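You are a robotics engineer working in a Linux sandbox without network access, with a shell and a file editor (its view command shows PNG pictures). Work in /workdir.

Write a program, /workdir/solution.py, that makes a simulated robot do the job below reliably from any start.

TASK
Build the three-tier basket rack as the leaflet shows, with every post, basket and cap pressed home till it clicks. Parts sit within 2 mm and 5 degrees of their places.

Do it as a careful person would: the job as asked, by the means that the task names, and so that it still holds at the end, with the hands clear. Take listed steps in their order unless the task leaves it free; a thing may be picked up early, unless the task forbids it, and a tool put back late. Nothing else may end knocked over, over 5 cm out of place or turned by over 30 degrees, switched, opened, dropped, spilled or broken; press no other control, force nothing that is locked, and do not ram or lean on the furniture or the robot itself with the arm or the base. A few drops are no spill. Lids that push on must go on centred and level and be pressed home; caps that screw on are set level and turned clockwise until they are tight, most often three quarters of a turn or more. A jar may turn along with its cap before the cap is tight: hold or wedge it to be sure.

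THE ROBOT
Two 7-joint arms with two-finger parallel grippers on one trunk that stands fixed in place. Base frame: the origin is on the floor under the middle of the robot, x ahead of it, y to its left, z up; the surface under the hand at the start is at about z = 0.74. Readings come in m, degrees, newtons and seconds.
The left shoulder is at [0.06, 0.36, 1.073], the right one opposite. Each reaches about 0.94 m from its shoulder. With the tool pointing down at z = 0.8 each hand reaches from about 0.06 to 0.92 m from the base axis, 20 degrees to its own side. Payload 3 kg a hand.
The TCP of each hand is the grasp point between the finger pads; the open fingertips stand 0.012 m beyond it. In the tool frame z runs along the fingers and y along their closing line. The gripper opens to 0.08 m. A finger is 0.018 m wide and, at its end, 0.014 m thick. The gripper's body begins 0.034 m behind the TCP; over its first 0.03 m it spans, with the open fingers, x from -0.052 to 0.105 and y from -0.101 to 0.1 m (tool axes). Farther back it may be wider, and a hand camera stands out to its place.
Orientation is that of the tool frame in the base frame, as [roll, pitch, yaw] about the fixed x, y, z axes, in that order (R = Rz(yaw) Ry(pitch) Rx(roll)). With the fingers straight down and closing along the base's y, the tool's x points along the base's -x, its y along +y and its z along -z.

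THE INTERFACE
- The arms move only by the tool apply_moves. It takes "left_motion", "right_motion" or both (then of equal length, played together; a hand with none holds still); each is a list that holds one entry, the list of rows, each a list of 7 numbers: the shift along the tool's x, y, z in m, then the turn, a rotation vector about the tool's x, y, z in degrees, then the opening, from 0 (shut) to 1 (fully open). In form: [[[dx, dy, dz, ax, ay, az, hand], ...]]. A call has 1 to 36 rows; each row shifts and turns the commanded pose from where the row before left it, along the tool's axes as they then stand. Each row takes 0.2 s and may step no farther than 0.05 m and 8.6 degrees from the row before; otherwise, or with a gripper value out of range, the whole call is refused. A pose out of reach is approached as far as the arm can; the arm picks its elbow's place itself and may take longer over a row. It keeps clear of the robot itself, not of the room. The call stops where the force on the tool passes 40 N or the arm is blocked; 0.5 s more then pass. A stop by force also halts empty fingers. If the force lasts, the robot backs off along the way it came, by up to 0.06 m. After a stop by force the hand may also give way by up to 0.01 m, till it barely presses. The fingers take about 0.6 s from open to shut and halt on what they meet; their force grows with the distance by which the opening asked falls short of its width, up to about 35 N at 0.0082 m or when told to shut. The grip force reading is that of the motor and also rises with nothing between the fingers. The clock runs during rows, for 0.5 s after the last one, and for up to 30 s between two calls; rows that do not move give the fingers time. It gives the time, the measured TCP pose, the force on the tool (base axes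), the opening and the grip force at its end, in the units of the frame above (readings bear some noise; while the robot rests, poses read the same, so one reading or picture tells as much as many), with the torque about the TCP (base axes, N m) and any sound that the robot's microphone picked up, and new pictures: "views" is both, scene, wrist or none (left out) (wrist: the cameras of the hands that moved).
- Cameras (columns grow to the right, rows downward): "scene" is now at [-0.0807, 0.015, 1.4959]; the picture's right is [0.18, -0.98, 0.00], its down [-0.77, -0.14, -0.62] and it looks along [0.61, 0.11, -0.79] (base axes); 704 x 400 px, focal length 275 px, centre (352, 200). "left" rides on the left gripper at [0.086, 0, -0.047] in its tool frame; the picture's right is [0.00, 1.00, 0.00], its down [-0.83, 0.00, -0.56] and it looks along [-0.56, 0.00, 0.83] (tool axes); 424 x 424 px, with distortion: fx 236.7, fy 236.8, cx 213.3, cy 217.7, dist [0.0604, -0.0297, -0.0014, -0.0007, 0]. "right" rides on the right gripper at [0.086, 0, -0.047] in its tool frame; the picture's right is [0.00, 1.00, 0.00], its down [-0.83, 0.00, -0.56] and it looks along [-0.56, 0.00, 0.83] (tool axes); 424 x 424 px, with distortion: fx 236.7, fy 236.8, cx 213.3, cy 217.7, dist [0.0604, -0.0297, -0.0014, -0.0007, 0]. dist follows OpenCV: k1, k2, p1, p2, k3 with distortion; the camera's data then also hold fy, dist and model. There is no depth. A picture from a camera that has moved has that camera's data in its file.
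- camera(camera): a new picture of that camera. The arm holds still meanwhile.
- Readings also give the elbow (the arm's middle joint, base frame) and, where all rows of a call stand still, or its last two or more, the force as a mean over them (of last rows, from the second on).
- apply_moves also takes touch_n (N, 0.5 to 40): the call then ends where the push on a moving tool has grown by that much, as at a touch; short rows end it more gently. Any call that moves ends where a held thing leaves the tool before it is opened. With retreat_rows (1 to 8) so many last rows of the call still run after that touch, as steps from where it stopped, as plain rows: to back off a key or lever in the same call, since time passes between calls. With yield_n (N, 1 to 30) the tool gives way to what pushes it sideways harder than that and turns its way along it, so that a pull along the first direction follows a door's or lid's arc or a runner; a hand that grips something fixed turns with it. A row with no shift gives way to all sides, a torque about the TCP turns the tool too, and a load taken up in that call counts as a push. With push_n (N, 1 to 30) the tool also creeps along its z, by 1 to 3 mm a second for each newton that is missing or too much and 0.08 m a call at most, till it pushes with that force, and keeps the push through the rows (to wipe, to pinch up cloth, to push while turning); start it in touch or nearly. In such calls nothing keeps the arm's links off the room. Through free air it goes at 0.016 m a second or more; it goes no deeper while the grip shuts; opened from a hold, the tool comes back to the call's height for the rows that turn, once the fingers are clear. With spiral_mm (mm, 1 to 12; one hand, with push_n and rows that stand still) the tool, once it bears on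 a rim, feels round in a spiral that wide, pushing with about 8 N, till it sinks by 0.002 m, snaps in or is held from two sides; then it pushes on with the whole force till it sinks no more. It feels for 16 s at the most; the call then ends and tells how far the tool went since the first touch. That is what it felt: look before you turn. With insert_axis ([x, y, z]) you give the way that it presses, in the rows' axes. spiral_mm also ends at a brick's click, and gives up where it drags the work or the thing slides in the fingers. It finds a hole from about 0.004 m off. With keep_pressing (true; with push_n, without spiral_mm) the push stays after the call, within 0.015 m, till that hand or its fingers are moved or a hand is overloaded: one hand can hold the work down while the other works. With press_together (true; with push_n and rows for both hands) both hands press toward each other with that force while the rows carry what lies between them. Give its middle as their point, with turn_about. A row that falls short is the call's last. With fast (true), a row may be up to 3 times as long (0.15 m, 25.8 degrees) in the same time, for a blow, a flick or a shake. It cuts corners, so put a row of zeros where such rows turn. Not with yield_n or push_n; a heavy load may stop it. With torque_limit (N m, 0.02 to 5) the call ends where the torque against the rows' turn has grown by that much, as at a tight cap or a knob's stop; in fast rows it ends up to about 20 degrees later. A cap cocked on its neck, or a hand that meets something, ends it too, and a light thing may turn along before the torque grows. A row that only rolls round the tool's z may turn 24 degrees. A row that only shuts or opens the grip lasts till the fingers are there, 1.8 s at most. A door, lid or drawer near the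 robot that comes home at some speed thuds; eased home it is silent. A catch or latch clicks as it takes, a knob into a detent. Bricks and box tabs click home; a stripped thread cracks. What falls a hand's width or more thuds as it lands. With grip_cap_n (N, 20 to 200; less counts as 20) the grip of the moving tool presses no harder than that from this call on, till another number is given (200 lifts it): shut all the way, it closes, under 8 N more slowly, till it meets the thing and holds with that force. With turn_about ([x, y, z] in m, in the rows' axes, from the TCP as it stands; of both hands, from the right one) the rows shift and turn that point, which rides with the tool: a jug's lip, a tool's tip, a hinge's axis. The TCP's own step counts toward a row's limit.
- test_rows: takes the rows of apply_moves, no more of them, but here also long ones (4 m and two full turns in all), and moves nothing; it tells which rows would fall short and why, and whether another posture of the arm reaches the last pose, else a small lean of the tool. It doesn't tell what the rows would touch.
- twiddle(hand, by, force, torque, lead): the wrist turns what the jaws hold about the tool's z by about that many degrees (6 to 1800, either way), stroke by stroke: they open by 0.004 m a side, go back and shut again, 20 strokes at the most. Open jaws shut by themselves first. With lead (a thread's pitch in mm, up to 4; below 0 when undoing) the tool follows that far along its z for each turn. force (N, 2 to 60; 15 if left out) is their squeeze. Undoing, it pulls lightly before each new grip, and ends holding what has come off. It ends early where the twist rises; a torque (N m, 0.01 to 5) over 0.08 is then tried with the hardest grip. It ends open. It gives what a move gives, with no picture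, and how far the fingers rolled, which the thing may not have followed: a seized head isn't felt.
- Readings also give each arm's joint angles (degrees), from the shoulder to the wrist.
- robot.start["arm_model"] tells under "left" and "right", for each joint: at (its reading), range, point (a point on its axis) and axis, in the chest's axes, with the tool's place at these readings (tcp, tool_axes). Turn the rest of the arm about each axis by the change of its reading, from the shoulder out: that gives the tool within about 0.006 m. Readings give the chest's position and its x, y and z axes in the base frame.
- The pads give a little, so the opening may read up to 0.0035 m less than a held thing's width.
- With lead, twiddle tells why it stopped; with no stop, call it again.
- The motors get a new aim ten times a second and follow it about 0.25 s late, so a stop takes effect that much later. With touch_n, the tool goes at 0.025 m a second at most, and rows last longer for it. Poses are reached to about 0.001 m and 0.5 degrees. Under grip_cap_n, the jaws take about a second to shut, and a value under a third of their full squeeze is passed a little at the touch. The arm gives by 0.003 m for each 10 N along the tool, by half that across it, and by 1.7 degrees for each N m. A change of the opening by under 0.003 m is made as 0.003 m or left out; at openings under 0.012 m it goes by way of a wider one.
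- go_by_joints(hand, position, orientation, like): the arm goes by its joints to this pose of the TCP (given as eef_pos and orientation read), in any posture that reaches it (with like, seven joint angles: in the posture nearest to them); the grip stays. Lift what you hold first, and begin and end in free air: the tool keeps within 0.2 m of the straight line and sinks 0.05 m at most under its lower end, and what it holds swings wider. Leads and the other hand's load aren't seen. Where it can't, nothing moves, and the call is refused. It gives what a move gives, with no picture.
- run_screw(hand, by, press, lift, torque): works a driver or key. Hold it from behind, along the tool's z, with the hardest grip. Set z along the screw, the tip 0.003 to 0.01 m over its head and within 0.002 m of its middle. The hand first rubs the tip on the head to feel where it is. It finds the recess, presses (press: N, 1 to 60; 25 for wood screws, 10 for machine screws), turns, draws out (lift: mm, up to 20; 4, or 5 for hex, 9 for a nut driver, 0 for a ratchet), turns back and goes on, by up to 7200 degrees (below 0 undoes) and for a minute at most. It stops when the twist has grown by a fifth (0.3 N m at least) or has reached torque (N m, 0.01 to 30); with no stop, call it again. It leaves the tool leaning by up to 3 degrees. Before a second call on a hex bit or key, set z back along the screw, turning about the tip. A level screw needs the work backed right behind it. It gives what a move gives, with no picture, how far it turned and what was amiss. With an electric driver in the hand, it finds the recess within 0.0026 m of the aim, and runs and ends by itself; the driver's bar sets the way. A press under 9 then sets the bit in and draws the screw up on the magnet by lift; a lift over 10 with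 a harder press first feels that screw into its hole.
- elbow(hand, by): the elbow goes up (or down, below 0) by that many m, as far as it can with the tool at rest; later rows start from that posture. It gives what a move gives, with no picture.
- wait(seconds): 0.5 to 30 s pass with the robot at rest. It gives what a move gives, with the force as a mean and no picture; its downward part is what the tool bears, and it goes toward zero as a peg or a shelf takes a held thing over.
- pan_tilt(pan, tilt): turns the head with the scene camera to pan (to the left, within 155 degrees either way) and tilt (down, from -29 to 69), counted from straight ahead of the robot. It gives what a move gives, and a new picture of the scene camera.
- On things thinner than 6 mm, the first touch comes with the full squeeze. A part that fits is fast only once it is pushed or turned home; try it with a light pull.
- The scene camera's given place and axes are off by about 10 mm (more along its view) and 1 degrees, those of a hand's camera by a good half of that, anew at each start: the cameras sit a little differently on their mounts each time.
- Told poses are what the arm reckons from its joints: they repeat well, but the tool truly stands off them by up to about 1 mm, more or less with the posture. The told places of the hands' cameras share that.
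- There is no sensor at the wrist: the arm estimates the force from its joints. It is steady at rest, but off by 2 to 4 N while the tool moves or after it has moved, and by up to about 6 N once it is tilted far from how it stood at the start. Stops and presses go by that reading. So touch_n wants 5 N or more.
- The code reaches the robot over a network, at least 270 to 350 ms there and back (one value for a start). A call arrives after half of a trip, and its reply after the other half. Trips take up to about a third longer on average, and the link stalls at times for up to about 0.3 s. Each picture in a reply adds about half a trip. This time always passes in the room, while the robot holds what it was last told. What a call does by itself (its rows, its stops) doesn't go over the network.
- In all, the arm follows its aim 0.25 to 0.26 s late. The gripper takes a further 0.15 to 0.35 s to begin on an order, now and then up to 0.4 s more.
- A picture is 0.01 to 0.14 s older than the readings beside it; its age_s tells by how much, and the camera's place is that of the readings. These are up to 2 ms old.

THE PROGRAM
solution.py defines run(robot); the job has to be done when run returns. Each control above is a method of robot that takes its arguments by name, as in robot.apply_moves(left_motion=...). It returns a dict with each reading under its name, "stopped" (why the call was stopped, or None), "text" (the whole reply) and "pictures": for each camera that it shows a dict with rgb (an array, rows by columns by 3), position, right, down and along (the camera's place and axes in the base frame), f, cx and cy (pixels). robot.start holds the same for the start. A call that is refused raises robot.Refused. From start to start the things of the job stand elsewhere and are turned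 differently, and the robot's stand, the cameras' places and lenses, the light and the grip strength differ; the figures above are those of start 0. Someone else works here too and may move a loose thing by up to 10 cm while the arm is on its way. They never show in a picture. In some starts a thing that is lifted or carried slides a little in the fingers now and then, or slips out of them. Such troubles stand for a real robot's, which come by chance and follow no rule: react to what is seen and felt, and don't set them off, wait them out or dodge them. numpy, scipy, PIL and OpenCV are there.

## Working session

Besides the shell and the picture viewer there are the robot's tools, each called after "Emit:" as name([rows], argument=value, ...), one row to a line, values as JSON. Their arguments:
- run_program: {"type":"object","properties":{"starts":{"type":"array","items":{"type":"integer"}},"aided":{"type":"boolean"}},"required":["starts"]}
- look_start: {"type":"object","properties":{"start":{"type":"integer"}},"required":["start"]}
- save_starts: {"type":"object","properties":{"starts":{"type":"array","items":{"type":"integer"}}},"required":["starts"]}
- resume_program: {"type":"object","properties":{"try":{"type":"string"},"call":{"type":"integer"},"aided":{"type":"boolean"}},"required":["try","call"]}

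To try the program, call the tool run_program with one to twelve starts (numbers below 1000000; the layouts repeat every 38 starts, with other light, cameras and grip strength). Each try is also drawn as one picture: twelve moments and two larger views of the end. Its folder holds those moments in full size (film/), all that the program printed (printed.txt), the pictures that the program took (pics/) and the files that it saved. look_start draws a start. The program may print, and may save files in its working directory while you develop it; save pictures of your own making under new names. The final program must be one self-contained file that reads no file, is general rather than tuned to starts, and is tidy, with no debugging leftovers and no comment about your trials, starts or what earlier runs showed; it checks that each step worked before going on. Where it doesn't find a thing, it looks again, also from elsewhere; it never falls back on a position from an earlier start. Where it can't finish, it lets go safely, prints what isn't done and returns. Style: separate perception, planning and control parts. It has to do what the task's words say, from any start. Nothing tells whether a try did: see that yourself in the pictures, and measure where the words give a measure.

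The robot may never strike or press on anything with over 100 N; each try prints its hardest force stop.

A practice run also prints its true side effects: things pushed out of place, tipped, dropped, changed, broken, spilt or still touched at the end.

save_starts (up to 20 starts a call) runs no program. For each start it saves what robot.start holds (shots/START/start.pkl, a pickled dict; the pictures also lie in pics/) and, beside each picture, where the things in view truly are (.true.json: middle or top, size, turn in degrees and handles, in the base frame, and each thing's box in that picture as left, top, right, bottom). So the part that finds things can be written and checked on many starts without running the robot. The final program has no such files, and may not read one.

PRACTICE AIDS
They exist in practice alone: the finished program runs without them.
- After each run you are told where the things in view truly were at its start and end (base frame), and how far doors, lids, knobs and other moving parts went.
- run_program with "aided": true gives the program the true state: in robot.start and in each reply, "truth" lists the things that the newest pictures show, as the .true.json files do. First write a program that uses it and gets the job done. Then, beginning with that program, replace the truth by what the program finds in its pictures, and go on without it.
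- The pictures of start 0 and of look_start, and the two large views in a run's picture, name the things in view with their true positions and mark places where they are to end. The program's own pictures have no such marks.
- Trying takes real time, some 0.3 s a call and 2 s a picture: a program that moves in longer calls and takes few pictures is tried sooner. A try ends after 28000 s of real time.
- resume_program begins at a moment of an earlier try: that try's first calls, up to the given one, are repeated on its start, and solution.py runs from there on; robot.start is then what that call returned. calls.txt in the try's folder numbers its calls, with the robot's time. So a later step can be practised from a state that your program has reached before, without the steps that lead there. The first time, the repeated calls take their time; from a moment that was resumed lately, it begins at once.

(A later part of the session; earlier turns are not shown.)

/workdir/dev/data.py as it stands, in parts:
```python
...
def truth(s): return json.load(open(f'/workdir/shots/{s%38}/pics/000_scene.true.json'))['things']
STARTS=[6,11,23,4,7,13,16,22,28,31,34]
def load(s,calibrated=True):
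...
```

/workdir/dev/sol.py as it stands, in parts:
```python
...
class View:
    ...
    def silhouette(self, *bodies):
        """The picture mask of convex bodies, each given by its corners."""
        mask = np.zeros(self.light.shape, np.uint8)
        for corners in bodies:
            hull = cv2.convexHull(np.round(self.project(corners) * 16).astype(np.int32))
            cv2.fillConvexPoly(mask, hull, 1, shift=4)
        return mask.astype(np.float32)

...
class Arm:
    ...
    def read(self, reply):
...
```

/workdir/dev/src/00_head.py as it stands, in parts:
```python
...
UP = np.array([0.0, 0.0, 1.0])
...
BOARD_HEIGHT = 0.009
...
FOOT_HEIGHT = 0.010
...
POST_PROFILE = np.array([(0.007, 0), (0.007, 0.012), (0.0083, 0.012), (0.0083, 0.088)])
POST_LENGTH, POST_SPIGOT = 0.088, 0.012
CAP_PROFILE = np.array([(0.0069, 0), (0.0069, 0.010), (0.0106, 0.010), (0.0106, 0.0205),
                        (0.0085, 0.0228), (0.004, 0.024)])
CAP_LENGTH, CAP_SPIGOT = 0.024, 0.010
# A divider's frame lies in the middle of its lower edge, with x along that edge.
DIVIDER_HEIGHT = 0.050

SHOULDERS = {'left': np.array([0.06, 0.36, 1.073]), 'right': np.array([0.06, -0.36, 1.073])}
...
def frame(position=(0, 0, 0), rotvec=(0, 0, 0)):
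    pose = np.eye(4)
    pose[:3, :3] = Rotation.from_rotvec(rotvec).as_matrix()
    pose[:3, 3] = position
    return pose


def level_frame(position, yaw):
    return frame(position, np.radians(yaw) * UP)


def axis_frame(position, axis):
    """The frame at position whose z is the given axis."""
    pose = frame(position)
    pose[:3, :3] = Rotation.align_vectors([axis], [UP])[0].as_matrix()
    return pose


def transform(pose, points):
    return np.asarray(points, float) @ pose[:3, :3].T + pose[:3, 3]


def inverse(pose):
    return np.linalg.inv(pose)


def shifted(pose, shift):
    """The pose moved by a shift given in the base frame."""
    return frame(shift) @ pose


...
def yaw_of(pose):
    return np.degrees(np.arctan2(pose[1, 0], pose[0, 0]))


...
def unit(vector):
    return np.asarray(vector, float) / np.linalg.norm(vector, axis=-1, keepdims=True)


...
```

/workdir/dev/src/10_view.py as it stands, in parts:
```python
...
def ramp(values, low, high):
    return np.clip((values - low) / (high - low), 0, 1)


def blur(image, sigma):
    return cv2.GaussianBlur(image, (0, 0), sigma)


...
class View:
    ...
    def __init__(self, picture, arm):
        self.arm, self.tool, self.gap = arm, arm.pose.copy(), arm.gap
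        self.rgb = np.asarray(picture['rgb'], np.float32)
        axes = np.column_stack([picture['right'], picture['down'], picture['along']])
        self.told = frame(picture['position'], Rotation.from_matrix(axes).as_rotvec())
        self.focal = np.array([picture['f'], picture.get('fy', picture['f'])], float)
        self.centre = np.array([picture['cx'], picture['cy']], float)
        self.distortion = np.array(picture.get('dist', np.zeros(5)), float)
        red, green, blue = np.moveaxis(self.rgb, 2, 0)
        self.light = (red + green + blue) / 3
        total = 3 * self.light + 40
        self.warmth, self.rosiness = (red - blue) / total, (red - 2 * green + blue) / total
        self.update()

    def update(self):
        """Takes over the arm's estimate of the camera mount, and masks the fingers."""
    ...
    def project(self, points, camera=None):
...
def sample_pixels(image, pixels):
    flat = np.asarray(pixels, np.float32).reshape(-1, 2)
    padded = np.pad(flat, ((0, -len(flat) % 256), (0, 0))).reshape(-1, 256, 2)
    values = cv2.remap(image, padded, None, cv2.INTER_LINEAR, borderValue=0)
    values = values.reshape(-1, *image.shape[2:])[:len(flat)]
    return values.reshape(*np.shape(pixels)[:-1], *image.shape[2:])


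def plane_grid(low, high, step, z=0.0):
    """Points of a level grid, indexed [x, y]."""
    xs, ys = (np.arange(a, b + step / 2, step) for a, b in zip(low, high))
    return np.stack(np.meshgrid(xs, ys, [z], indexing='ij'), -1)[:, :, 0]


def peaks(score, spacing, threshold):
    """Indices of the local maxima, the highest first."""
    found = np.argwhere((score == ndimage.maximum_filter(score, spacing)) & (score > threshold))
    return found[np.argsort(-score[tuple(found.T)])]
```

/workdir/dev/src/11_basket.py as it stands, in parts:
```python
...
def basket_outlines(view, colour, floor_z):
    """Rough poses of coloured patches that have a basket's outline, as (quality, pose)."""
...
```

View /tmp/m1.png

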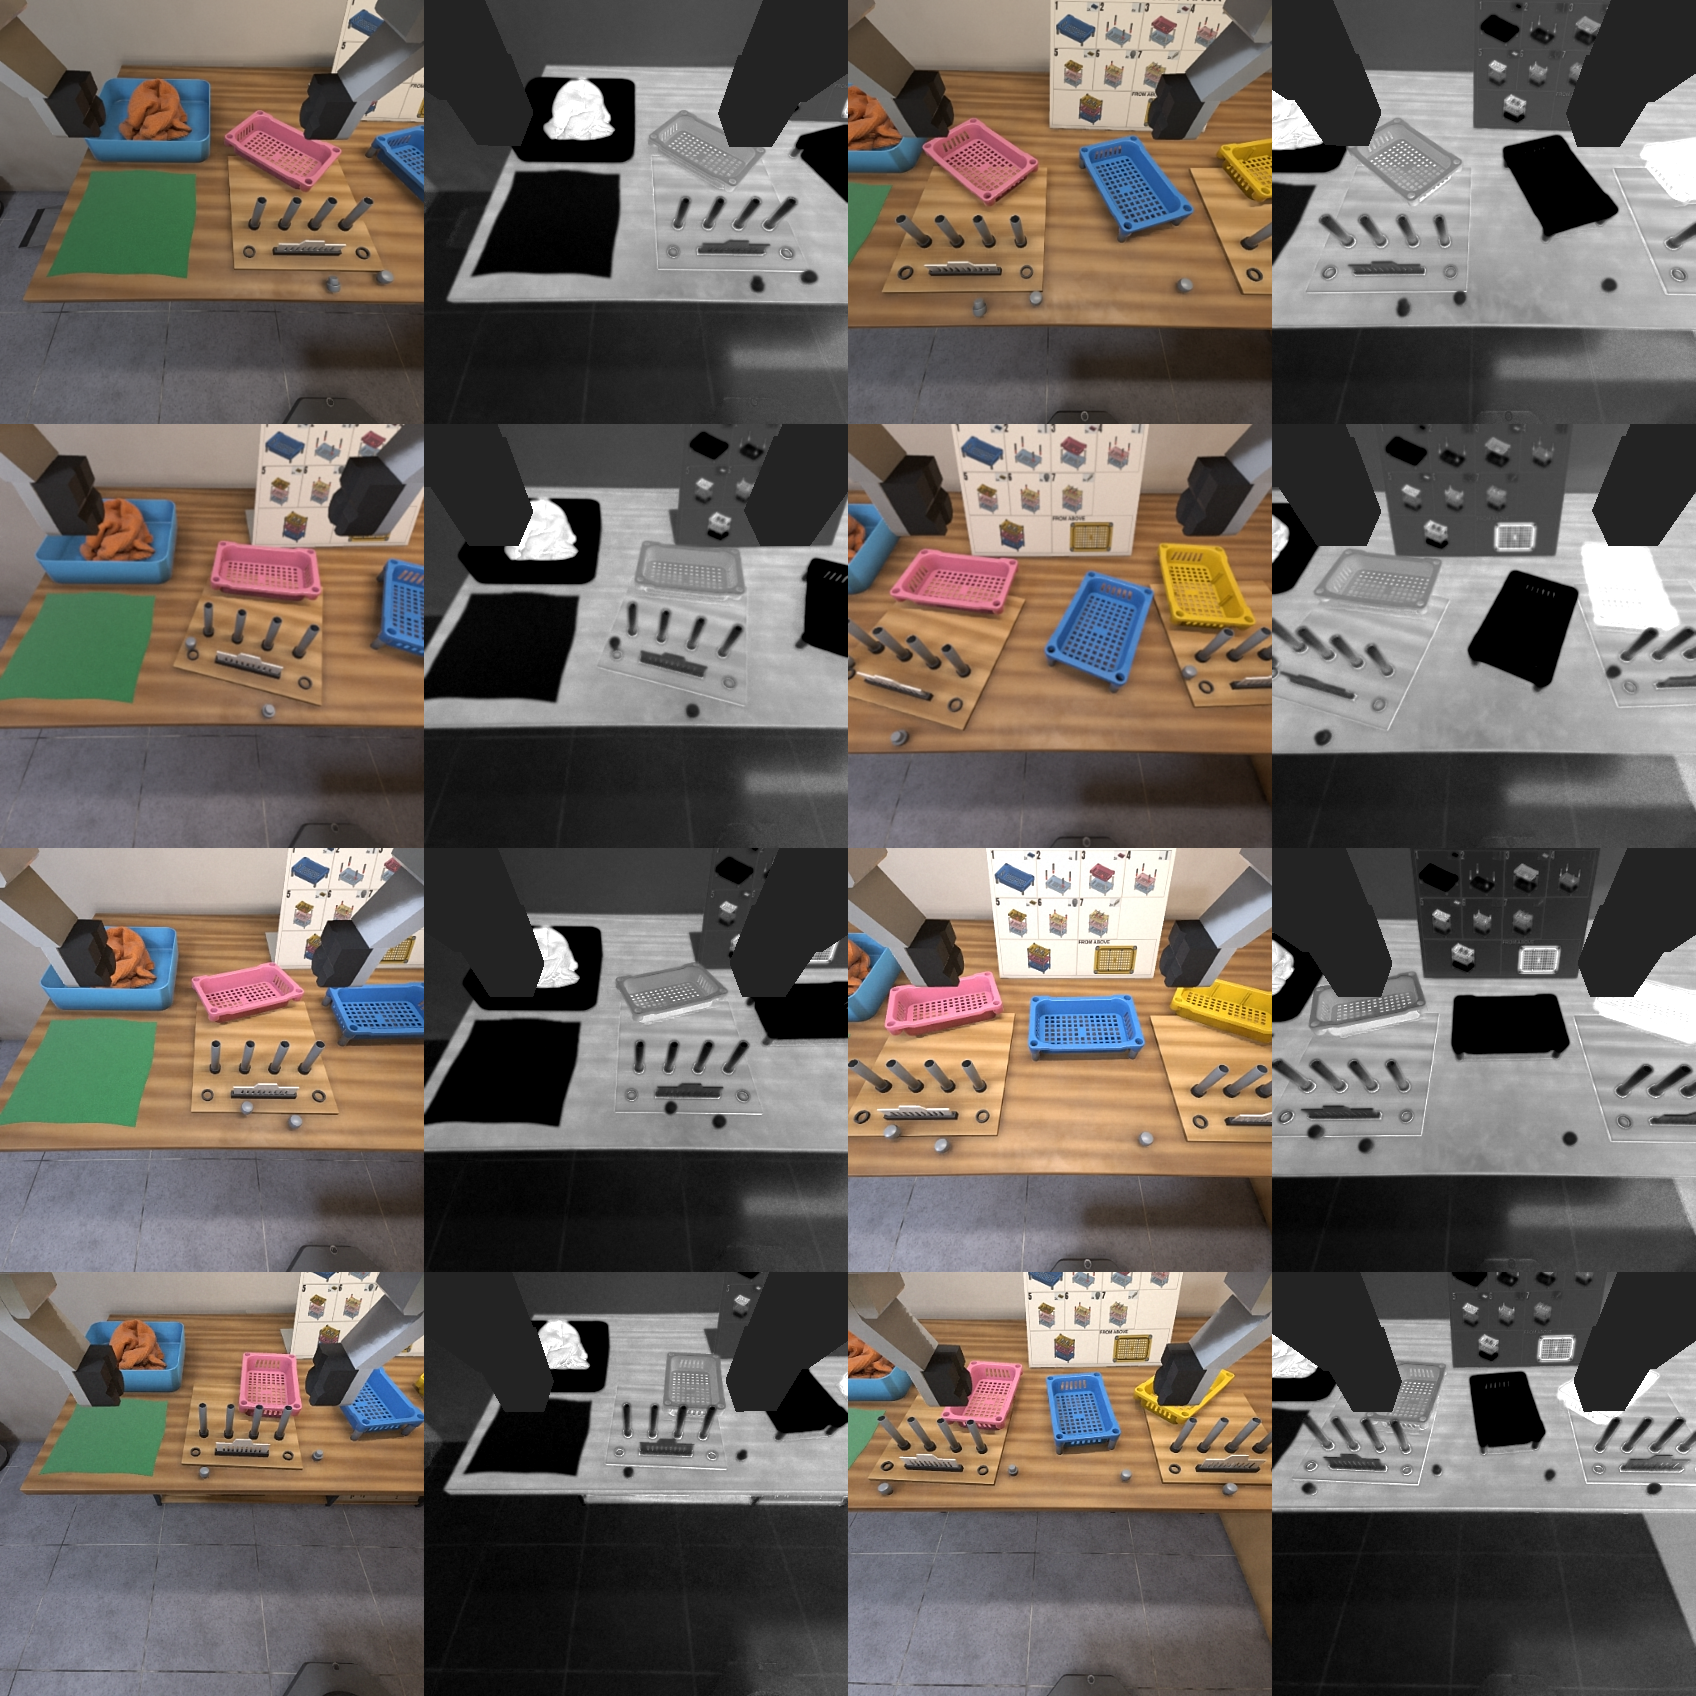

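```bash
cd /workdir/dev; python3 - <<'E'
s=open('src/10_view.py').read()
s=s.replace('''        self.update()

    def update(self):''','''        self.find_wood_and_grey()
        self.update()

    def find_wood_and_grey(self):
        """Soft masks of bare wood and of colourless things, with the wood as the white balance."""
        woody = (np.abs(self.warmth - 0.22) < 0.09) & (np.abs(self.rosiness) < 0.05)
        warmth, rosiness, light = (np.median(image[woody]) if woody.sum() > 2000 else usual for
                                   image, usual in ((self.warmth, 0.2), (self.rosiness, 0), (self.light, 110)))
        cooler = warmth - self.warmth
        neutral = 1 - ramp(np.abs(self.rosiness - rosiness), 0.04, 0.10)
        self.wood = neutral * (1 - ramp(np.abs(cooler), 0.08, 0.13))
        self.grey = neutral * ramp(cooler, 0.03, 0.16) * (1 - ramp(cooler, 0.28, 0.36))
        self.pale = self.grey * ramp(self.light / light, 0.55, 1.0)

    def update(self):''')
open('src/10_view.py','w').write(s)
s=open('src/00_head.py').read()
s=s.replace('''DIVIDER_HEIGHT = 0.050
''','''DIVIDER_HEIGHT, DIVIDER_SHOULDER = 0.050, 0.037
''')
open('src/00_head.py','w').write(s)
E
cat > src/12_parts.py <<'E'
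# ======================================================================================
# Perception: posts, caps and dividers from close by
# ======================================================================================

def rings(profile, count=24):
    angles = np.arange(count) * 2 * np.pi / count
    return np.array([(r * np.cos(a), r * np.sin(a), z) for r, z in profile for a in angles])


def plate(*edges):
    """A thin upright plate through the given (half width, height) edges."""
    return np.array([(x * half, y, z) for half, z in edges for x in (1, -1) for y in (0.001, -0.001)])


# The convex pieces of each part.
BODIES = {'post': [rings(POST_PROFILE[:2]), rings(POST_PROFILE[2:])],
          'cap': [rings(CAP_PROFILE[:2]), rings(CAP_PROFILE[2:])],
          'divider': [plate((0.051, 0), (0.058, DIVIDER_SHOULDER)),
                      plate((0.022, DIVIDER_SHOULDER), (0.016, DIVIDER_HEIGHT))]}
MIDDLES = {'post': POST_LENGTH / 2 * UP, 'cap': CAP_LENGTH / 2 * UP, 'divider': DIVIDER_HEIGHT / 2 * UP}


def outline(view, kind, pose, lowest=-1.0):
    """Visible points of a part's silhouette in its own frame, and their normals in the picture.

    Points below the height `lowest` on the part are left out, as a holder may hide them.
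    """
    hulls = []
    for body in BODIES[kind]:
        pixels = view.project(transform(pose, body))
        order = cv2.convexHull(pixels.astype(np.float32), returnPoints=False).ravel()
        sides = np.roll(pixels[order], -1, 0) - pixels[order]
        hulls.append((body[order], pixels[order], sides, unit(sides[:, ::-1] * [1, -1] + 1e-9)))
    anchors, normals = [], []
    for number, (corners, pixels, sides, outward) in enumerate(hulls):
        along = np.r_[0, np.cumsum(np.linalg.norm(sides, axis=1))]
        places = np.interp(np.linspace(0, along[-1], int(np.clip(along[-1] / 2, 8, 150)), endpoint=False),
                           along, np.arange(len(along)))
        side, part = places.astype(int), (places % 1)[:, None]
        points = corners[side] * (1 - part) + np.roll(corners, -1, 0)[side] * part
        beside = view.project(transform(pose, points)) + 1.5 * outward[side]
        _, others, _, walls = hulls[1 - number]
        free = ((beside[:, None] - others) * walls).sum(2).max(1) > 0
        free &= (points[:, 2] >= lowest) & (sample_pixels(view.clear, beside) > 0.99)
        anchors.append(points[free])
        normals.append(outward[side][free])
    return np.vstack(anchors), np.vstack(normals)


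def contrast(views, kind, pose, shifts=((0, 0, 0),), lowest=-1.0):
    """How much greyer the silhouette is inside than outside, for each shift of the part."""
    scores = []
    for view in views:
        anchors, normals = outline(view, kind, pose, lowest)
        if len(anchors) > 10:
            pixels = view.project(transform(pose, anchors) + np.asarray(shifts)[:, None])
            depths = (0.8, 1.6) if kind == 'divider' else (1.5, 3.0)
            scores.append(np.mean([sample_pixels(view.grey, pixels - depth * normals)
                                   - sample_pixels(view.grey, pixels + (depth + 0.5) * normals)
                                   for depth in depths], axis=(0, 2)))
    return np.mean(scores, 0) if scores else np.zeros(len(shifts))


def best_shift(views, kind, pose, reach, step, lowest=-1.0):
    """The level shift of the pose that suits the pictures best, as (contrast, pose)."""
    shifts = plane_grid((-reach, -reach), (reach, reach), step).reshape(-1, 3)
    scores = contrast(views, kind, pose, shifts, lowest)
    return scores.max(), shifted(pose, shifts[scores.argmax()])


def nearest_edges(view, pixels, normals, reach):
    """Along each normal, the pixel where grey ends most sharply, and how sure that edge is."""
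    steps = np.arange(-reach - 2, reach + 2.1, 0.5)
    lines = pixels[:, None] + steps[:, None] * normals[:, None]
    colour = np.stack([sample_pixels(view.warmth, lines), sample_pixels(view.rosiness, lines),
                       0.25 * np.log(sample_pixels(view.light, lines) + 15)], -1)
    sharpness = np.linalg.norm(colour[:, 5:-3] - colour[:, 3:-5], axis=2)
    grey = sample_pixels(view.grey, lines)
    drop = np.maximum(grey[:, :-8] - grey[:, 8:], 0)
    strength = (sharpness * drop) ** 4 + 1e-20
    peak = strength.argmax(1)
    strength *= np.abs(np.arange(strength.shape[1]) - peak[:, None]) <= 3
    offsets = strength @ steps[4:-4] / strength.sum(1)
    return pixels + offsets[:, None] * normals, ramp(drop[np.arange(len(peak)), peak], 0.1, 0.5)


def fit_outline(views, kind, prior, doubts, start=None, pivot=None, lowest=-1.0, reaches=(4, 3, 2)):
    """Draws a part's silhouette onto the edges in the pictures.

    `doubts` are the prior's standard deviations: three shifts along the prior's axes and three
    turns in degrees about the pivot. Returns the pose, and the share of the outline that fits.
    """
    pivot = frame(MIDDLES[kind] if pivot is None else pivot)
    scale = np.r_[doubts[:3], np.radians(doubts[3:])]

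    def place(values):
        return prior @ pivot @ frame(*np.split(values[:6] * scale, 2)) @ inverse(pivot)

    offset = inverse(prior @ pivot) @ (prior if start is None else start) @ pivot
    values = np.r_[np.r_[offset[:3, 3], Rotation.from_matrix(offset[:3, :3]).as_rotvec()] / scale, 0]
    for reach in reaches:
        pose, matches = place(values), []
        for view in views:
            anchors, normals = outline(view, kind, pose, lowest)
            if len(anchors) > 10:
                edges, sure = nearest_edges(view, view.project(transform(pose, anchors)), normals, reach)
                matches.append((view, anchors, normals, edges, sure))
        if not matches:
            return pose, 0.0

        def misses(values):
            return np.concatenate([((view.project(transform(place(values), anchors)) - edges)
                                    * normals).sum(1) + 0.5 * values[6]
                                   for view, anchors, normals, edges, _ in matches])

        sure = np.concatenate([match[4] for match in matches])

        def cost(values):
            miss = misses(values)
            return np.r_[0.5 * sure * np.sign(miss) * np.sqrt(np.log1p((miss / 0.6) ** 2)), values]

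        values = least_squares(cost, values, diff_step=None, max_nfev=12).x
    return place(values), float(np.mean((np.abs(misses(values)) < 1.0) * (sure > 0.3)))


def sight_post(views, guess):
    """The exact pose of a post that stands near the guess, or None."""
    score, pose = best_shift(views, 'post', guess, 0.016, 0.001, lowest=0.025)
    pose, share = fit_outline(views, 'post', pose, (0.003, 0.003, 0.0003, 0.7, 0.7, 0.01), lowest=0.025)
    return pose if score > 0.25 and share > 0.55 else None


def sight_divider(views, guess):
    """The exact pose of a divider that stands near the guess, or None."""
    _, pose = max((best_shift(views, 'divider', guess @ frame(rotvec=np.radians(turn) * UP),
                              0.012, 0.0015, lowest=0.018) for turn in range(-6, 7, 3)),
                  key=lambda item: item[0])
    pose, share = fit_outline(views, 'divider', pose, (0.003, 0.003, 0.0005, 2, 0.5, 3), lowest=0.018)
    return pose if share > 0.45 else None


def resting_axes():
    """The directions that the axis of a cap at rest can have."""
    tilts, turns = np.radians([69, 90, 134]), np.radians(np.arange(0, 360, 20))
    return [UP, -UP] + [np.array([np.sin(t) * np.cos(a), np.sin(t) * np.sin(a), np.cos(t)])
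                        for t in tilts for a in turns]


def sight_cap(views, spot, surfaces):
    """The pose of a cap near the spot that rests on one of the surfaces, and how well it fits."""
    def posed(middle, axis):
        return axis_frame(middle, axis) @ frame(-MIDDLES['cap'])

    choices = []
    for surface in surfaces:
        middle = np.r_[spot[:2], surface + CAP_LENGTH / 2]
        _, pose = best_shift(views, 'cap', posed(middle, UP), 0.018, 0.0015)
        middle = transform(pose, MIDDLES['cap'])
        choices += [best_shift(views, 'cap', posed(middle, axis), 0.004, 0.001) for axis in resting_axes()]
    fits = []
    for _, pose in sorted(choices, key=lambda choice: -choice[0])[:5]:
        turn = 1.5 if abs(pose[2, 2]) > 0.99 else 5
        pose, share = fit_outline(views, 'cap', pose, (0.001, 0.001, 0.001, turn, turn, 0.01), reaches=(3, 2))
        fits.append((share + contrast(views, 'cap', pose)[0], pose))
    quality, pose = max(fits, key=lambda fit: fit[0])
    return pose, quality / 2


E
cat > src/13_survey.py <<'E'
# ======================================================================================
# Perception: the whole table
# ======================================================================================

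MAP_LOW, MAP_HIGH, MAP_STEP = np.array([0.15, -0.78]), np.array([1.11, 0.84]), 0.003


def agreement(views, images, z, pessimism=0.5):
    """A map, at height z, of what the views' images agree on. Near views count most."""
    grid = plane_grid(MAP_LOW, MAP_HIGH, MAP_STEP, z)
    values, weights = [], []
    for view, image in zip(views, images):
        pixels = view.project(grid)
        steepness = unit(view.position - grid)[..., 2]
        weights.append((sample_pixels(view.clear, pixels) > 0.99) * ramp(steepness, 0.45, 0.9))
        values.append(sample_pixels(image, pixels))
    values, weights = np.array(values), np.array(weights)
    total = weights.sum(0) + 1e-6
    mean = (values * weights).sum(0) / total
    spread = np.sqrt(((values - mean) ** 2 * weights).sum(0) / total)
    return ((mean - pessimism * spread) * ramp(total, 0.1, 0.6)).astype(np.float32)


def map_point(cell, z):
    return np.r_[MAP_LOW + np.asarray(cell) * MAP_STEP, z]


def map_values(image, points):
    cells = (np.asarray(points)[..., :2] - MAP_LOW) / MAP_STEP
    return sample_pixels(image.astype(np.float32), cells[..., ::-1])


def ridges(view, image):
    """Narrow bright features of an image, without the grey fringe around blue and green things."""
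    fringe = cv2.dilate((blur(view.warmth, 0.8) < -0.11).astype(np.uint8), np.ones((5, 5)))
    image = image * (1 - fringe)
    return blur(image, 1.5) - blur(np.maximum(image, fringe * 0.5), 7)


def line_filter(length, yaw):
    half = int(length / 2 / MAP_STEP)
    kernel = np.zeros((2 * half + 3, 2 * half + 3), np.float32)
    offsets = np.outer(np.linspace(-half, half, 8 * half), (np.cos(yaw), np.sin(yaw)))
    np.add.at(kernel, tuple(np.round(offsets + half + 1).astype(int).T), 1)
    return kernel / kernel.sum()


def find_lines(score, length, threshold):
    """Straight bright bars of a map, as (cell, yaw), the clearest first."""
    yaws = np.arange(0, 180, 4)
    responses = np.array([cv2.filter2D(score, -1, line_filter(length, np.radians(yaw))) for yaw in yaws])
    return [(cell, yaws[responses[:, cell[0], cell[1]].argmax()])
            for cell in peaks(responses.max(0), int(length / MAP_STEP), threshold)]


class Survey:
    """What pictures from high above show on the table."""

    def __init__(self, views, table):
        self.views, self.table = views, table
        self.wood = agreement(views, [view.wood for view in views], table, pessimism=0)
        self.on_table = blur((self.wood > 0.5).astype(np.float32), 0.02 / MAP_STEP) > 0.3
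        self.grey = [ridges(view, view.grey) for view in views]
        self.pale = [ridges(view, view.pale) for view in views]

    def basket(self, colour):
        found = [item for view in self.views
                 for item in basket_outlines(view, colour, self.table + FOOT_HEIGHT)]
        return max(found, key=lambda item: item[0])[1] if found else None

    def standing_posts(self):
        base = self.table + BOARD_HEIGHT
        layers = [agreement(self.views, self.grey, base + height) for height in (0.035, 0.05, 0.065, 0.082)]
        score = (np.mean(layers, 0) + np.min(layers, 0)) / 2 * self.on_table
        return [(score[tuple(cell)], frame(map_point(cell, base))) for cell in peaks(score, 17, 0.12)]

    def standing_dividers(self):
        base = self.table + BOARD_HEIGHT
        score = agreement(self.views, self.pale, base + DIVIDER_SHOULDER - 0.005) * self.on_table
        return [level_frame(map_point(cell, base), yaw) for cell, yaw in find_lines(score, 0.115, 0.1)]

    def small_things(self):
        height = self.table + 0.018
        score = agreement(self.views, self.pale, height) * self.on_table
        return [(score[tuple(cell)], map_point(cell, height)) for cell in peaks(score, 11, 0.1)]


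E
cat > /tmp/t.py <<'E'
from data import *
for s in STARTS:
    arms,views=load(s); tr=truth(s); t0=time.time()
    S=Survey([v for v in views if v.tag in('start','survey')],.74)
    def near(p,k):
        d=[np.linalg.norm(np.array(t['centre'][:2])-p[:2]) for t in tr if k in t['name']]; return min(d)*1e3
    def what(p):
        t=min(tr,key=lambda t:np.linalg.norm(np.array(t['centre'][:2])-p[:2])); return t['name'].split()[-1][:3]+str(int(np.linalg.norm(np.array(t['centre'][:2])-p[:2])*1e3))
    print(s,'posts',[f'{q:.2f}:{what(T[:3,3])}' for q,T in S.standing_posts()])
    print('   div',[f'{what(T[:3,3])} {yaw_of(T):.0f}' for T in S.standing_dividers()],[t['yaw']%180 for t in tr if 'divider' in t['name']])
    print('   caps',[f'{q:.2f}:{what(p)}' for q,p in S.small_things()],round(time.time()-t0,1))
E
./py /tmp/t.py | tr -d "'"
```

```text
6 posts [0.36:pos0, 0.36:pos93, 0.36:pos2, 0.35:pos4, 0.34:pos3, 0.33:pos6, 0.25:pos3, 0.22:pos3, 0.22:pos5, 0.20:pos200, 0.19:pos175, 0.18:bas228, 0.16:bas273, 0.16:cap82, 0.16:pos263, 0.16:cap95, 0.14:bas184, 0.14:bas223, 0.12:div204]
   div [div1 88, bas209 88, bas214 176, div7 92, pos390 0, pos405 0, pos63 88, bas334 172, pos90 136] [90.0, 90.0]
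   caps [0.72:pos82, 0.61:cap4, 0.58:cap5, 0.53:cap5, 0.50:div46, 0.43:div39, 0.40:bas245, 0.38:bas230, 0.38:bas183, 0.37:bas220, 0.36:bas216, 0.34:bas222, 0.33:bas224, 0.26:pos405, 0.25:pos365, 0.23:pos413, 0.20:pos216, 0.18:bas312, 0.18:pos402, 0.17:pos414, 0.16:pos275, 0.15:pos424, 0.15:pos415, 0.15:pos301, 0.15:pos248, 0.15:pos402, 0.14:pos442, 0.14:bas389, 0.14:bas324, 0.14:bas288, 0.13:bas356, 0.13:div40, 0.13:pos277, 0.11:div52, 0.10:div96] 1.1
11 posts [0.49:pos88, 0.34:pos3, 0.33:pos4, 0.31:pos4, 0.30:pos4, 0.30:cap109, 0.29:cap106, 0.28:pos203, 0.27:pos2, 0.26:cap254, 0.25:cap299, 0.23:pos8, 0.23:pos7, 0.22:pos5, 0.21:pos74, 0.20:div89, 0.18:cap87, 0.18:cap132, 0.17:cap183, 0.14:cap161, 0.14:div33, 0.14:div98, 0.13:cap148, 0.12:pos153]
   div [div4 88, bas200 88, bas261 0, div14 88, cap237 88, cap396 24, bas289 176, bas433 88, bas448 92, bas278 88, div158 88] [88.0, 90.0]
   caps [0.53:pos74, 0.53:cap4, 0.52:cap9, 0.47:cap6, 0.46:cap395, 0.35:div43, 0.35:bas304, 0.34:bas258, 0.33:bas240, 0.31:bas224, 0.31:bas183, 0.29:bas302, 0.28:cap213, 0.28:cap290, 0.28:div50, 0.27:cap154, 0.25:bas216, 0.24:cap324, 0.23:cap140, 0.22:bas329, 0.21:cap173, 0.21:bas301, 0.21:cap421, 0.20:cap159, 0.20:cap245, 0.20:bas345, 0.19:cap121, 0.18:pos452, 0.17:bas282, 0.16:bas508, 0.16:cap109, 0.16:bas309, 0.16:bas458, 0.16:bas453, 0.15:pos422, 0.15:bas477, 0.15:pos437, 0.15:bas470, 0.15:div50, 0.14:bas446, 0.14:bas479, 0.14:bas487, 0.13:bas495, 0.13:pos27, 0.13:bas445, 0.13:bas446, 0.13:div46, 0.12:pos21, 0.12:bas507, 0.12:div149, 0.12:bas481, 0.12:div129, 0.12:cap135, 0.11:pos29, 0.11:bas537, 0.11:pos40, 0.11:pos23, 0.10:bas523, 0.10:cap99, 0.10:bas479] 1.0
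23 posts [0.47:pos2, 0.46:pos3, 0.46:pos2, 0.45:pos5, 0.34:pos4, 0.28:pos3, 0.23:pos2, 0.18:pos2, 0.15:div13, 0.12:cap40]
   div [div1 92, bas208 76, div5 88, cap338 4, bas239 0, bas190 148] [93.0, 89.0]
   caps [0.62:cap3, 0.60:cap4, 0.56:cap4, 0.56:pos71, 0.41:div52, 0.39:bas312, 0.39:bas261, 0.38:bas218, 0.37:div47, 0.35:bas179, 0.34:bas232, 0.31:bas217, 0.27:cap360, 0.26:div20, 0.24:bas260, 0.22:cap354, 0.19:bas227, 0.18:cap362, 0.18:bas211, 0.17:pos69, 0.13:cap375, 0.13:div37, 0.12:pos66, 0.12:pos27, 0.11:div47, 0.11:pos73] 1.0
4 posts [0.56:cap10, 0.49:pos3, 0.48:pos111, 0.41:div59, 0.37:pos4, 0.36:pos3, 0.36:pos6, 0.35:pos6, 0.33:pos4, 0.32:bas114, 0.28:pos7, 0.27:pos63, 0.24:pos7, 0.23:div21, 0.21:cap109, 0.19:div24, 0.18:div31, 0.16:bas354, 0.15:div66, 0.15:cap252, 0.14:div91, 0.14:bas144, 0.13:cap44, 0.13:cap44]
   div [div6 88, div2 92, bas285 80, bas479 88, bas354 176, bas465 88, bas515 88, cap321 0, cap89 88, cap272 88, bas592 0, cap111 88] [90.0, 90.0]
   caps [0.63:cap4, 0.54:pos103, 0.51:cap5, 0.50:cap6, 0.49:div21, 0.48:div39, 0.45:div53, 0.44:pos9, 0.43:cap97, 0.40:div12, 0.39:bas215, 0.37:bas176, 0.37:bas156, 0.37:bas191, 0.35:bas293, 0.35:bas147, 0.34:pos18, 0.33:bas266, 0.31:cap100, 0.30:div40, 0.29:cap343, 0.29:pos30, 0.27:cap100, 0.26:bas512, 0.24:bas551, 0.24:bas509, 0.23:bas487, 0.23:bas510, 0.22:bas266, 0.22:bas315, 0.22:bas510, 0.22:div7, 0.21:bas515, 0.21:cap264, 0.21:cap344, 0.20:bas526, 0.20:bas536, 0.19:bas569, 0.19:bas535, 0.19:pos27, 0.19:bas520, 0.19:bas410, 0.19:cap298, 0.19:cap242, 0.18:pos16, 0.18:cap339, 0.17:bas577, 0.17:cap145, 0.17:cap113, 0.16:bas311, 0.16:bas476, 0.16:cap107, 0.16:pos157, 0.16:div86, 0.15:bas596, 0.14:div130, 0.14:cap373, 0.14:bas530, 0.14:bas361, 0.13:cap387, 0.13:div99, 0.13:pos147, 0.13:cap29, 0.12:cap408, 0.12:div97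, 0.12:bas409, 0.11:pos25, 0.11:bas263, 0.11:cap361, 0.11:cap133, 0.11:pos57, 0.10:div115, 0.10:pos58, 0.10:cap50] 1.0
7 posts [0.47:pos3, 0.46:pos2, 0.45:pos2, 0.38:pos3, 0.36:pos2, 0.35:pos1, 0.30:pos3, 0.26:pos3, 0.16:cap33, 0.15:bas205]
   div [div2 88, div3 88, bas205 88, bas234 96, bas259 0, bas321 0, cap319 4] [87.0, 86.0]
   caps [0.66:cap3, 0.59:cap3, 0.56:cap4, 0.50:div63, 0.36:bas219, 0.36:div53, 0.33:div49, 0.33:bas255, 0.33:cap326, 0.30:bas227, 0.28:bas279, 0.25:bas214, 0.24:bas168, 0.21:div56, 0.19:cap339, 0.18:div10, 0.17:div45, 0.17:bas323, 0.15:cap341, 0.14:bas275, 0.12:div6, 0.11:cap332, 0.10:cap330] 1.0
13 posts [0.36:pos4, 0.35:pos5, 0.35:pos5, 0.35:pos1, 0.28:pos7, 0.28:pos3, 0.25:pos3, 0.24:pos256, 0.22:pos7, 0.20:pos315, 0.19:bas190, 0.17:div53, 0.14:div287, 0.13:bas182]
   div [div0 76, div2 92, bas208 0, bas195 92, cap345 0] [74.0, 93.0]
   caps [0.59:cap2, 0.56:cap7, 0.47:div72, 0.46:cap2, 0.45:div47, 0.44:div28, 0.43:div36, 0.40:bas239, 0.38:bas245, 0.38:bas215, 0.34:cap280, 0.33:bas182, 0.32:bas167, 0.29:cap363, 0.28:cap251, 0.25:cap166, 0.25:bas154, 0.24:cap215, 0.23:cap183, 0.19:div10, 0.19:div13, 0.19:bas233, 0.18:bas283, 0.18:div50, 0.17:bas269, 0.16:div46, 0.15:bas321, 0.14:cap376, 0.13:cap365, 0.12:bas352, 0.12:cap325, 0.12:cap390, 0.12:pos328] 0.9
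16 posts [0.50:cap12, 0.47:cap11, 0.34:pos7, 0.32:pos7, 0.31:pos6, 0.31:pos4, 0.30:cap42, 0.29:div36, 0.29:cap55, 0.29:cap44, 0.28:pos7, 0.28:pos4, 0.28:pos7, 0.27:pos7, 0.25:cap186, 0.23:cap44, 0.19:cap73, 0.19:cap42, 0.16:cap92, 0.15:pos274, 0.15:bas158, 0.14:pos166, 0.14:bas268, 0.14:pos156, 0.14:bas517, 0.13:pos186, 0.12:pos84]
   div [div17 88, div1 88, cap57 88, bas295 8, cap84 88, bas423 92, bas222 92, bas201 88, bas543 88, bas276 4, bas210 168] [88.0, 90.0]
   caps [0.60:cap8, 0.60:pos67, 0.53:cap7, 0.48:cap8, 0.36:bas213, 0.36:bas190, 0.35:bas171, 0.33:bas171, 0.32:cap66, 0.32:bas351, 0.32:bas229, 0.31:bas213, 0.30:cap82, 0.30:cap68, 0.30:cap44, 0.29:div47, 0.29:cap51, 0.29:div43, 0.28:bas292, 0.27:cap64, 0.27:pos17, 0.27:cap239, 0.26:cap197, 0.26:cap47, 0.25:cap86, 0.24:cap78, 0.24:div8, 0.22:pos13, 0.22:div41, 0.22:div191, 0.21:pos32, 0.20:cap61, 0.18:cap43, 0.17:pos13, 0.17:bas599, 0.16:pos12, 0.16:pos4, 0.15:bas459, 0.15:bas455, 0.15:pos26, 0.14:pos10, 0.14:bas554, 0.14:bas463, 0.14:bas332, 0.14:bas453, 0.14:pos37, 0.13:bas396, 0.13:pos202, 0.13:pos214, 0.13:pos52, 0.12:pos285, 0.12:pos57, 0.12:cap108, 0.11:div16] 1.0
22 posts [0.39:pos5, 0.39:pos8, 0.37:pos3, 0.36:pos7, 0.36:pos5, 0.32:pos4, 0.29:pos3, 0.25:pos3, 0.17:bas182, 0.17:pos305, 0.16:bas128, 0.16:pos344, 0.13:bas219, 0.13:bas244, 0.12:cap43]
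   div [div1 92, div3 92, bas155 80, bas206 88, bas205 88, cap311 0] [90.0, 94.0]
   caps [0.58:div119, 0.57:cap7, 0.56:cap6, 0.56:cap3, 0.43:bas158, 0.42:bas203, 0.41:bas220, 0.40:bas215, 0.39:cap333, 0.37:bas209, 0.37:bas200, 0.26:bas225, 0.26:cap155, 0.24:div131, 0.24:div41, 0.24:div51, 0.23:pos240, 0.22:cap123, 0.22:cap282, 0.22:cap197, 0.21:pos51, 0.21:bas313, 0.21:cap93, 0.21:cap78, 0.20:cap181, 0.20:bas254, 0.20:bas287, 0.19:div120, 0.19:cap334, 0.19:pos52, 0.19:div20, 0.19:cap309, 0.18:bas238, 0.18:cap224, 0.18:cap109, 0.18:div51, 0.17:div6, 0.17:pos202, 0.16:cap346, 0.15:pos223, 0.15:div110, 0.15:pos57, 0.14:cap93, 0.14:cap77, 0.12:cap55, 0.12:cap65, 0.11:cap92, 0.11:pos51, 0.10:cap52, 0.10:div112, 0.10:pos67] 1.0
28 posts [0.42:pos6, 0.37:pos7, 0.36:pos1, 0.35:pos5, 0.28:pos4, 0.25:pos239, 0.21:pos6, 0.21:pos5, 0.17:pos294, 0.15:pos3, 0.15:cap76, 0.14:cap107, 0.13:bas232, 0.13:bas226]
   div [div1 88, div1 92, bas196 88, bas177 88, bas221 92, bas229 0, bas261 0, pos385 0, pos404 0] [90.0, 90.0]
   caps [0.66:div85, 0.63:cap4, 0.60:cap3, 0.59:cap4, 0.45:div47, 0.43:bas207, 0.43:bas231, 0.43:bas217, 0.42:div29, 0.41:cap39, 0.39:div10, 0.38:div21, 0.38:bas196, 0.36:div37, 0.34:bas219, 0.29:pos407, 0.28:bas172, 0.28:bas181, 0.28:pos335, 0.28:cap216, 0.27:pos306, 0.27:pos243, 0.25:bas196, 0.24:pos266, 0.22:bas280, 0.21:pos378, 0.21:bas306, 0.21:bas328, 0.18:bas290, 0.16:bas236, 0.16:pos419, 0.14:cap65, 0.14:pos411, 0.13:pos432, 0.13:pos179, 0.12:cap171, 0.12:cap65, 0.12:pos169, 0.12:cap71, 0.11:cap103, 0.10:cap124, 0.10:pos67] 1.1
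31 posts [0.42:pos3, 0.42:pos6, 0.39:pos5, 0.38:pos4, 0.35:pos5, 0.31:pos5, 0.29:pos4, 0.25:pos4, 0.22:bas239, 0.20:bas177, 0.15:pos271, 0.14:pos301, 0.13:div28]
   div [div1 88, div5 80, bas186 100, bas271 96, cap381 12, pos380 0, bas300 4, bas336 100] [86.0, 82.0]
   caps [0.61:cap7, 0.56:cap3, 0.46:bas238, 0.44:bas261, 0.43:cap3, 0.43:bas209, 0.42:bas198, 0.41:div30, 0.35:bas290, 0.35:cap393, 0.30:bas249, 0.25:bas259, 0.23:cap411, 0.23:div39, 0.23:cap406, 0.22:div54, 0.21:bas355, 0.20:div13, 0.19:div31, 0.19:bas353, 0.18:bas327, 0.16:pos398, 0.16:pos404, 0.15:pos409, 0.14:pos394, 0.12:div50, 0.11:bas173, 0.11:bas188, 0.10:div10] 1.0
34 posts [0.52:pos4, 0.49:pos3, 0.48:pos5, 0.47:pos4, 0.39:pos3, 0.31:pos3, 0.31:pos4, 0.29:pos3]
   div [div2 88, bas155 88, bas201 92, div1 88, bas268 0, cap359 4] [87.0, 89.0]
   caps [0.64:cap1, 0.62:cap5, 0.59:cap5, 0.52:div46, 0.41:bas157, 0.38:bas217, 0.38:div55, 0.36:bas174, 0.36:div47, 0.35:bas229, 0.30:bas202, 0.26:div19, 0.24:bas238, 0.22:bas228, 0.18:div47, 0.17:cap377, 0.17:cap380, 0.13:div46, 0.13:pos379, 0.12:div19, 0.12:bas209, 0.11:pos66, 0.11:pos376, 0.11:div9] 1.0
```

```bash
cd /workdir/dev; python3 - <<'E'
s=open('src/13_survey.py').read()
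s=s[:s.index('def agreement')]+'''def agreement(views, images, z, masks=None):
    """A map, at height z, of what the views' images agree on, and of how well it is seen."""
    grid = plane_grid(MAP_LOW, MAP_HIGH, MAP_STEP, z)
    values, weights = [], []
    for view, image, mask in zip(views, images, masks or [view.clear for view in views]):
        pixels = view.project(grid)
        steepness = unit(view.position - grid)[..., 2]
        weights.append((sample_pixels(mask, pixels) > 0.99) * ramp(steepness, 0.45, 0.85))
        values.append(sample_pixels(image, pixels))
    values, weights = np.array(values), np.array(weights)
    total = weights.sum(0) + 1e-6
    mean = (values * weights).sum(0) / total
    spread = np.sqrt(((values - mean) ** 2 * weights).sum(0) / total)
    return (mean - 0.5 * spread).astype(np.float32), total.astype(np.float32)


def map_point(cell, z):
    return np.r_[MAP_LOW + np.asarray(cell) * MAP_STEP, z]


def map_values(image, points):
    cells = (np.asarray(points)[..., :2] - MAP_LOW) / MAP_STEP
    return sample_pixels(image.astype(np.float32), cells[..., ::-1])


def narrow_features(view, image):
    """What is left of a grey mask without broad areas and without the fringe of blue things."""
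    cold = cv2.dilate((blur(view.warmth, 0.8) < -0.11).astype(np.uint8), np.ones((5, 5)))
    broad = cv2.morphologyEx(np.maximum(blur(view.grey, 1.0), cold), cv2.MORPH_OPEN,
                             cv2.getStructuringElement(cv2.MORPH_ELLIPSE, (27, 27)))
    return blur(np.maximum(image - cv2.dilate(broad, np.ones((3, 3))), 0) * (1 - cold), 1.2)


def find_lines(score, length, threshold):
    """Straight bars of a map that stand out from what is beside them: (score, cell, yaw)."""
    half, yaws, responses = length / 2 / MAP_STEP, np.arange(0, 180, 4), []
    ridge = blur(score, 0.7) - blur(score, 6)
    for yaw in np.radians(yaws):
        offsets = np.outer(np.linspace(-half, half, 9), (np.cos(yaw), np.sin(yaw)))
        along = np.array([np.roll(ridge, offset, (0, 1)) for offset in np.round(offsets).astype(int)])
        responses.append(along.mean(0) - 0.5 * along.std(0))
    best, turn = np.max(responses, 0), np.argmax(responses, 0)
    return [(best[tuple(cell)], cell, yaws[turn[tuple(cell)]])
            for cell in peaks(best, int(2 * half), threshold)]


class Survey:
    """What pictures from high above show on the table."""

    def __init__(self, views, table):
        self.views, self.table = views, table
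        self.masks = [view.clear for view in views]
        self.wood, _ = agreement(views, [view.wood for view in views], table)
        self.on_table = blur((self.wood > 0.4).astype(np.float32), 0.015 / MAP_STEP) > 0.3
        self.grey = [narrow_features(view, view.grey) for view in views]
        self.pale = [narrow_features(view, view.pale) for view in views]

    def layer(self, images, z):
        score, seen = agreement(self.views, images, z, self.masks)
        return score * ramp(seen, 0.3, 1.5) * self.on_table

    def set_aside(self, bodies):
        """Leaves known things, given as convex bodies, out of the searches that follow."""
        self.masks = [mask * (1 - cv2.dilate(view.silhouette(*bodies), np.ones((5, 5))))
                      for view, mask in zip(self.views, self.masks)]

    def standing_posts(self):
        base = self.table + BOARD_HEIGHT
        layers = [self.layer(self.grey, base + height) for height in (0.025, 0.045, 0.065, 0.084)]
        above = self.layer(self.grey, base + 0.125)
        score = (np.mean(layers, 0) + np.min(layers, 0)) / 2 - 0.5 * np.maximum(above, 0)
        return [(score[tuple(cell)], frame(map_point(cell, base))) for cell in peaks(score, 17, 0.15)]

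    def standing_dividers(self):
        base = self.table + BOARD_HEIGHT
        score = self.layer(self.pale, base + DIVIDER_SHOULDER - 0.005)
        return [(quality, level_frame(map_point(cell, base), yaw))
                for quality, cell, yaw in find_lines(score, 0.1, 0.1)]

    def small_things(self):
        height = self.table + 0.018
        score = blur(self.layer(self.pale, height), 1.0)
        score -= blur(score, 7)
        return [(score[tuple(cell)], map_point(cell, height)) for cell in peaks(score, 11, 0.12)]


def rough_basket(views, colour, table):
    found = [item for view in views for item in basket_outlines(view, colour, table + FOOT_HEIGHT)]
    return max(found, key=lambda item: item[0])[1] if found else None


'''
open('src/13_survey.py','w').write(s)
E
cat > /tmp/t.py <<'E'
from data import *
for s in STARTS:
    arms,views=load(s); tr=truth(s); t0=time.time()
    S=Survey([v for v in views if v.tag in('start','survey')],.74)
    def what(p):
        t=min(tr,key=lambda t:np.linalg.norm(np.array(t['centre'][:2])-p[:2])); return t['name'].split()[-1][:1]+str(int(np.linalg.norm(np.array(t['centre'][:2])-p[:2])*1e3))
    D=S.standing_dividers()
    S.set_aside([transform(T,b) for q,T in D[:2] for b in BODIES['divider']])
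    P=S.standing_posts()
    S.set_aside([transform(T,b) for q,T in P[:8] for b in BODIES['post']])
    print(s,'D',*[f'{q*100:.0f}{what(T[:3,3])}' for q,T in D[:4]],'| P',*[f'{q*100:.0f}{what(T[:3,3])}' for q,T in P[:11]],'| C',*[f'{q*100:.0f}{what(p)}' for q,p in S.small_things()[:7]],round(time.time()-t0,1))
E
./py /tmp/t.py
```

```text
6 D 44d1 17d2 16b233 | P 79p2 73p3 71p0 71p3 62p4 59p1 51p2 39p7 28p194 26c19 23p95 | C 83c2 76p77 73c2 67c2 59b226 52b220 49b218 1.0
11 D 44d1 21d4 14b281 | P 67p3 67p4 63p2 62p1 60p4 58p5 48p7 46p5 40p88 26b246 26c149 | C 85p78 74c5 65c4 59b238 59c6 49b301 45b261 1.0
23 D 43d1 16d3 | P 73p3 73p2 72p3 70p1 53p4 44p3 38p2 32p2 23c16 18p50 | C 84c1 81c1 78c0 60p69 31b312 30b221 30b179 1.0
4 D 33d3 25d2 | P 73p3 73p2 71p3 66p3 65p7 56c10 53p1 52p10 51p106 49p1 32c1 | C 81c3 79c3 61b293 58b215 51b157 48p109 28c84 1.0
7 D 50d1 29d0 10b254 | P 78p3 75p2 73p2 71p3 59p2 55p1 49p3 38p3 18d44 17d63 | C 85c0 80c2 76d70 62c3 41b230 40b258 30c322 1.1
13 D 56d0 36d2 | P 71p1 69p5 67p3 62p5 61p6 59p1 50p3 47p6 27b189 27d61 24p256 | C 76c2 75c6 72d73 63b168 59c5 52b244 50b215 1.0
16 D 39d2 38d1 14b161 | P 74p5 73p4 72p4 71p6 69p7 66p6 62p4 62p4 58c9 48c13 26b145 | C 82p67 77c2 69c3 53b213 50b211 50c5 45b172 1.1
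22 D 47d1 31d1 16b201 | P 80p5 75p2 74p5 73p8 60p5 55p3 54p4 47p3 23b202 16c43 | C 85c1 85c0 80d108 75c1 54b218 54b209 44b204 1.0
28 D 49d2 38d1 24b206 12b201 | P 71p1 70p4 69p6 68p5 59p4 54p6 42p6 41p6 32c13 25p239 22c11 | C 85c0 84d86 83c1 73c4 59b231 56b225 55b199 1.0
31 D 48d1 29b203 28d5 | P 81p3 80p6 71p7 70p6 63p5 56d27 54p2 51p1 47p1 29b174 18d47 | C 82c1 70c7 56c3 56b297 43b195 22d46 20b269 1.1
34 D 49d2 19d2 19b155 | P 79p4 78p5 78p5 73p1 61p3 53p3 48p3 45p3 18d49 17c11 | C 81c3 78d50 77c2 69c2 41b212 37b156 29b188 1.0
```

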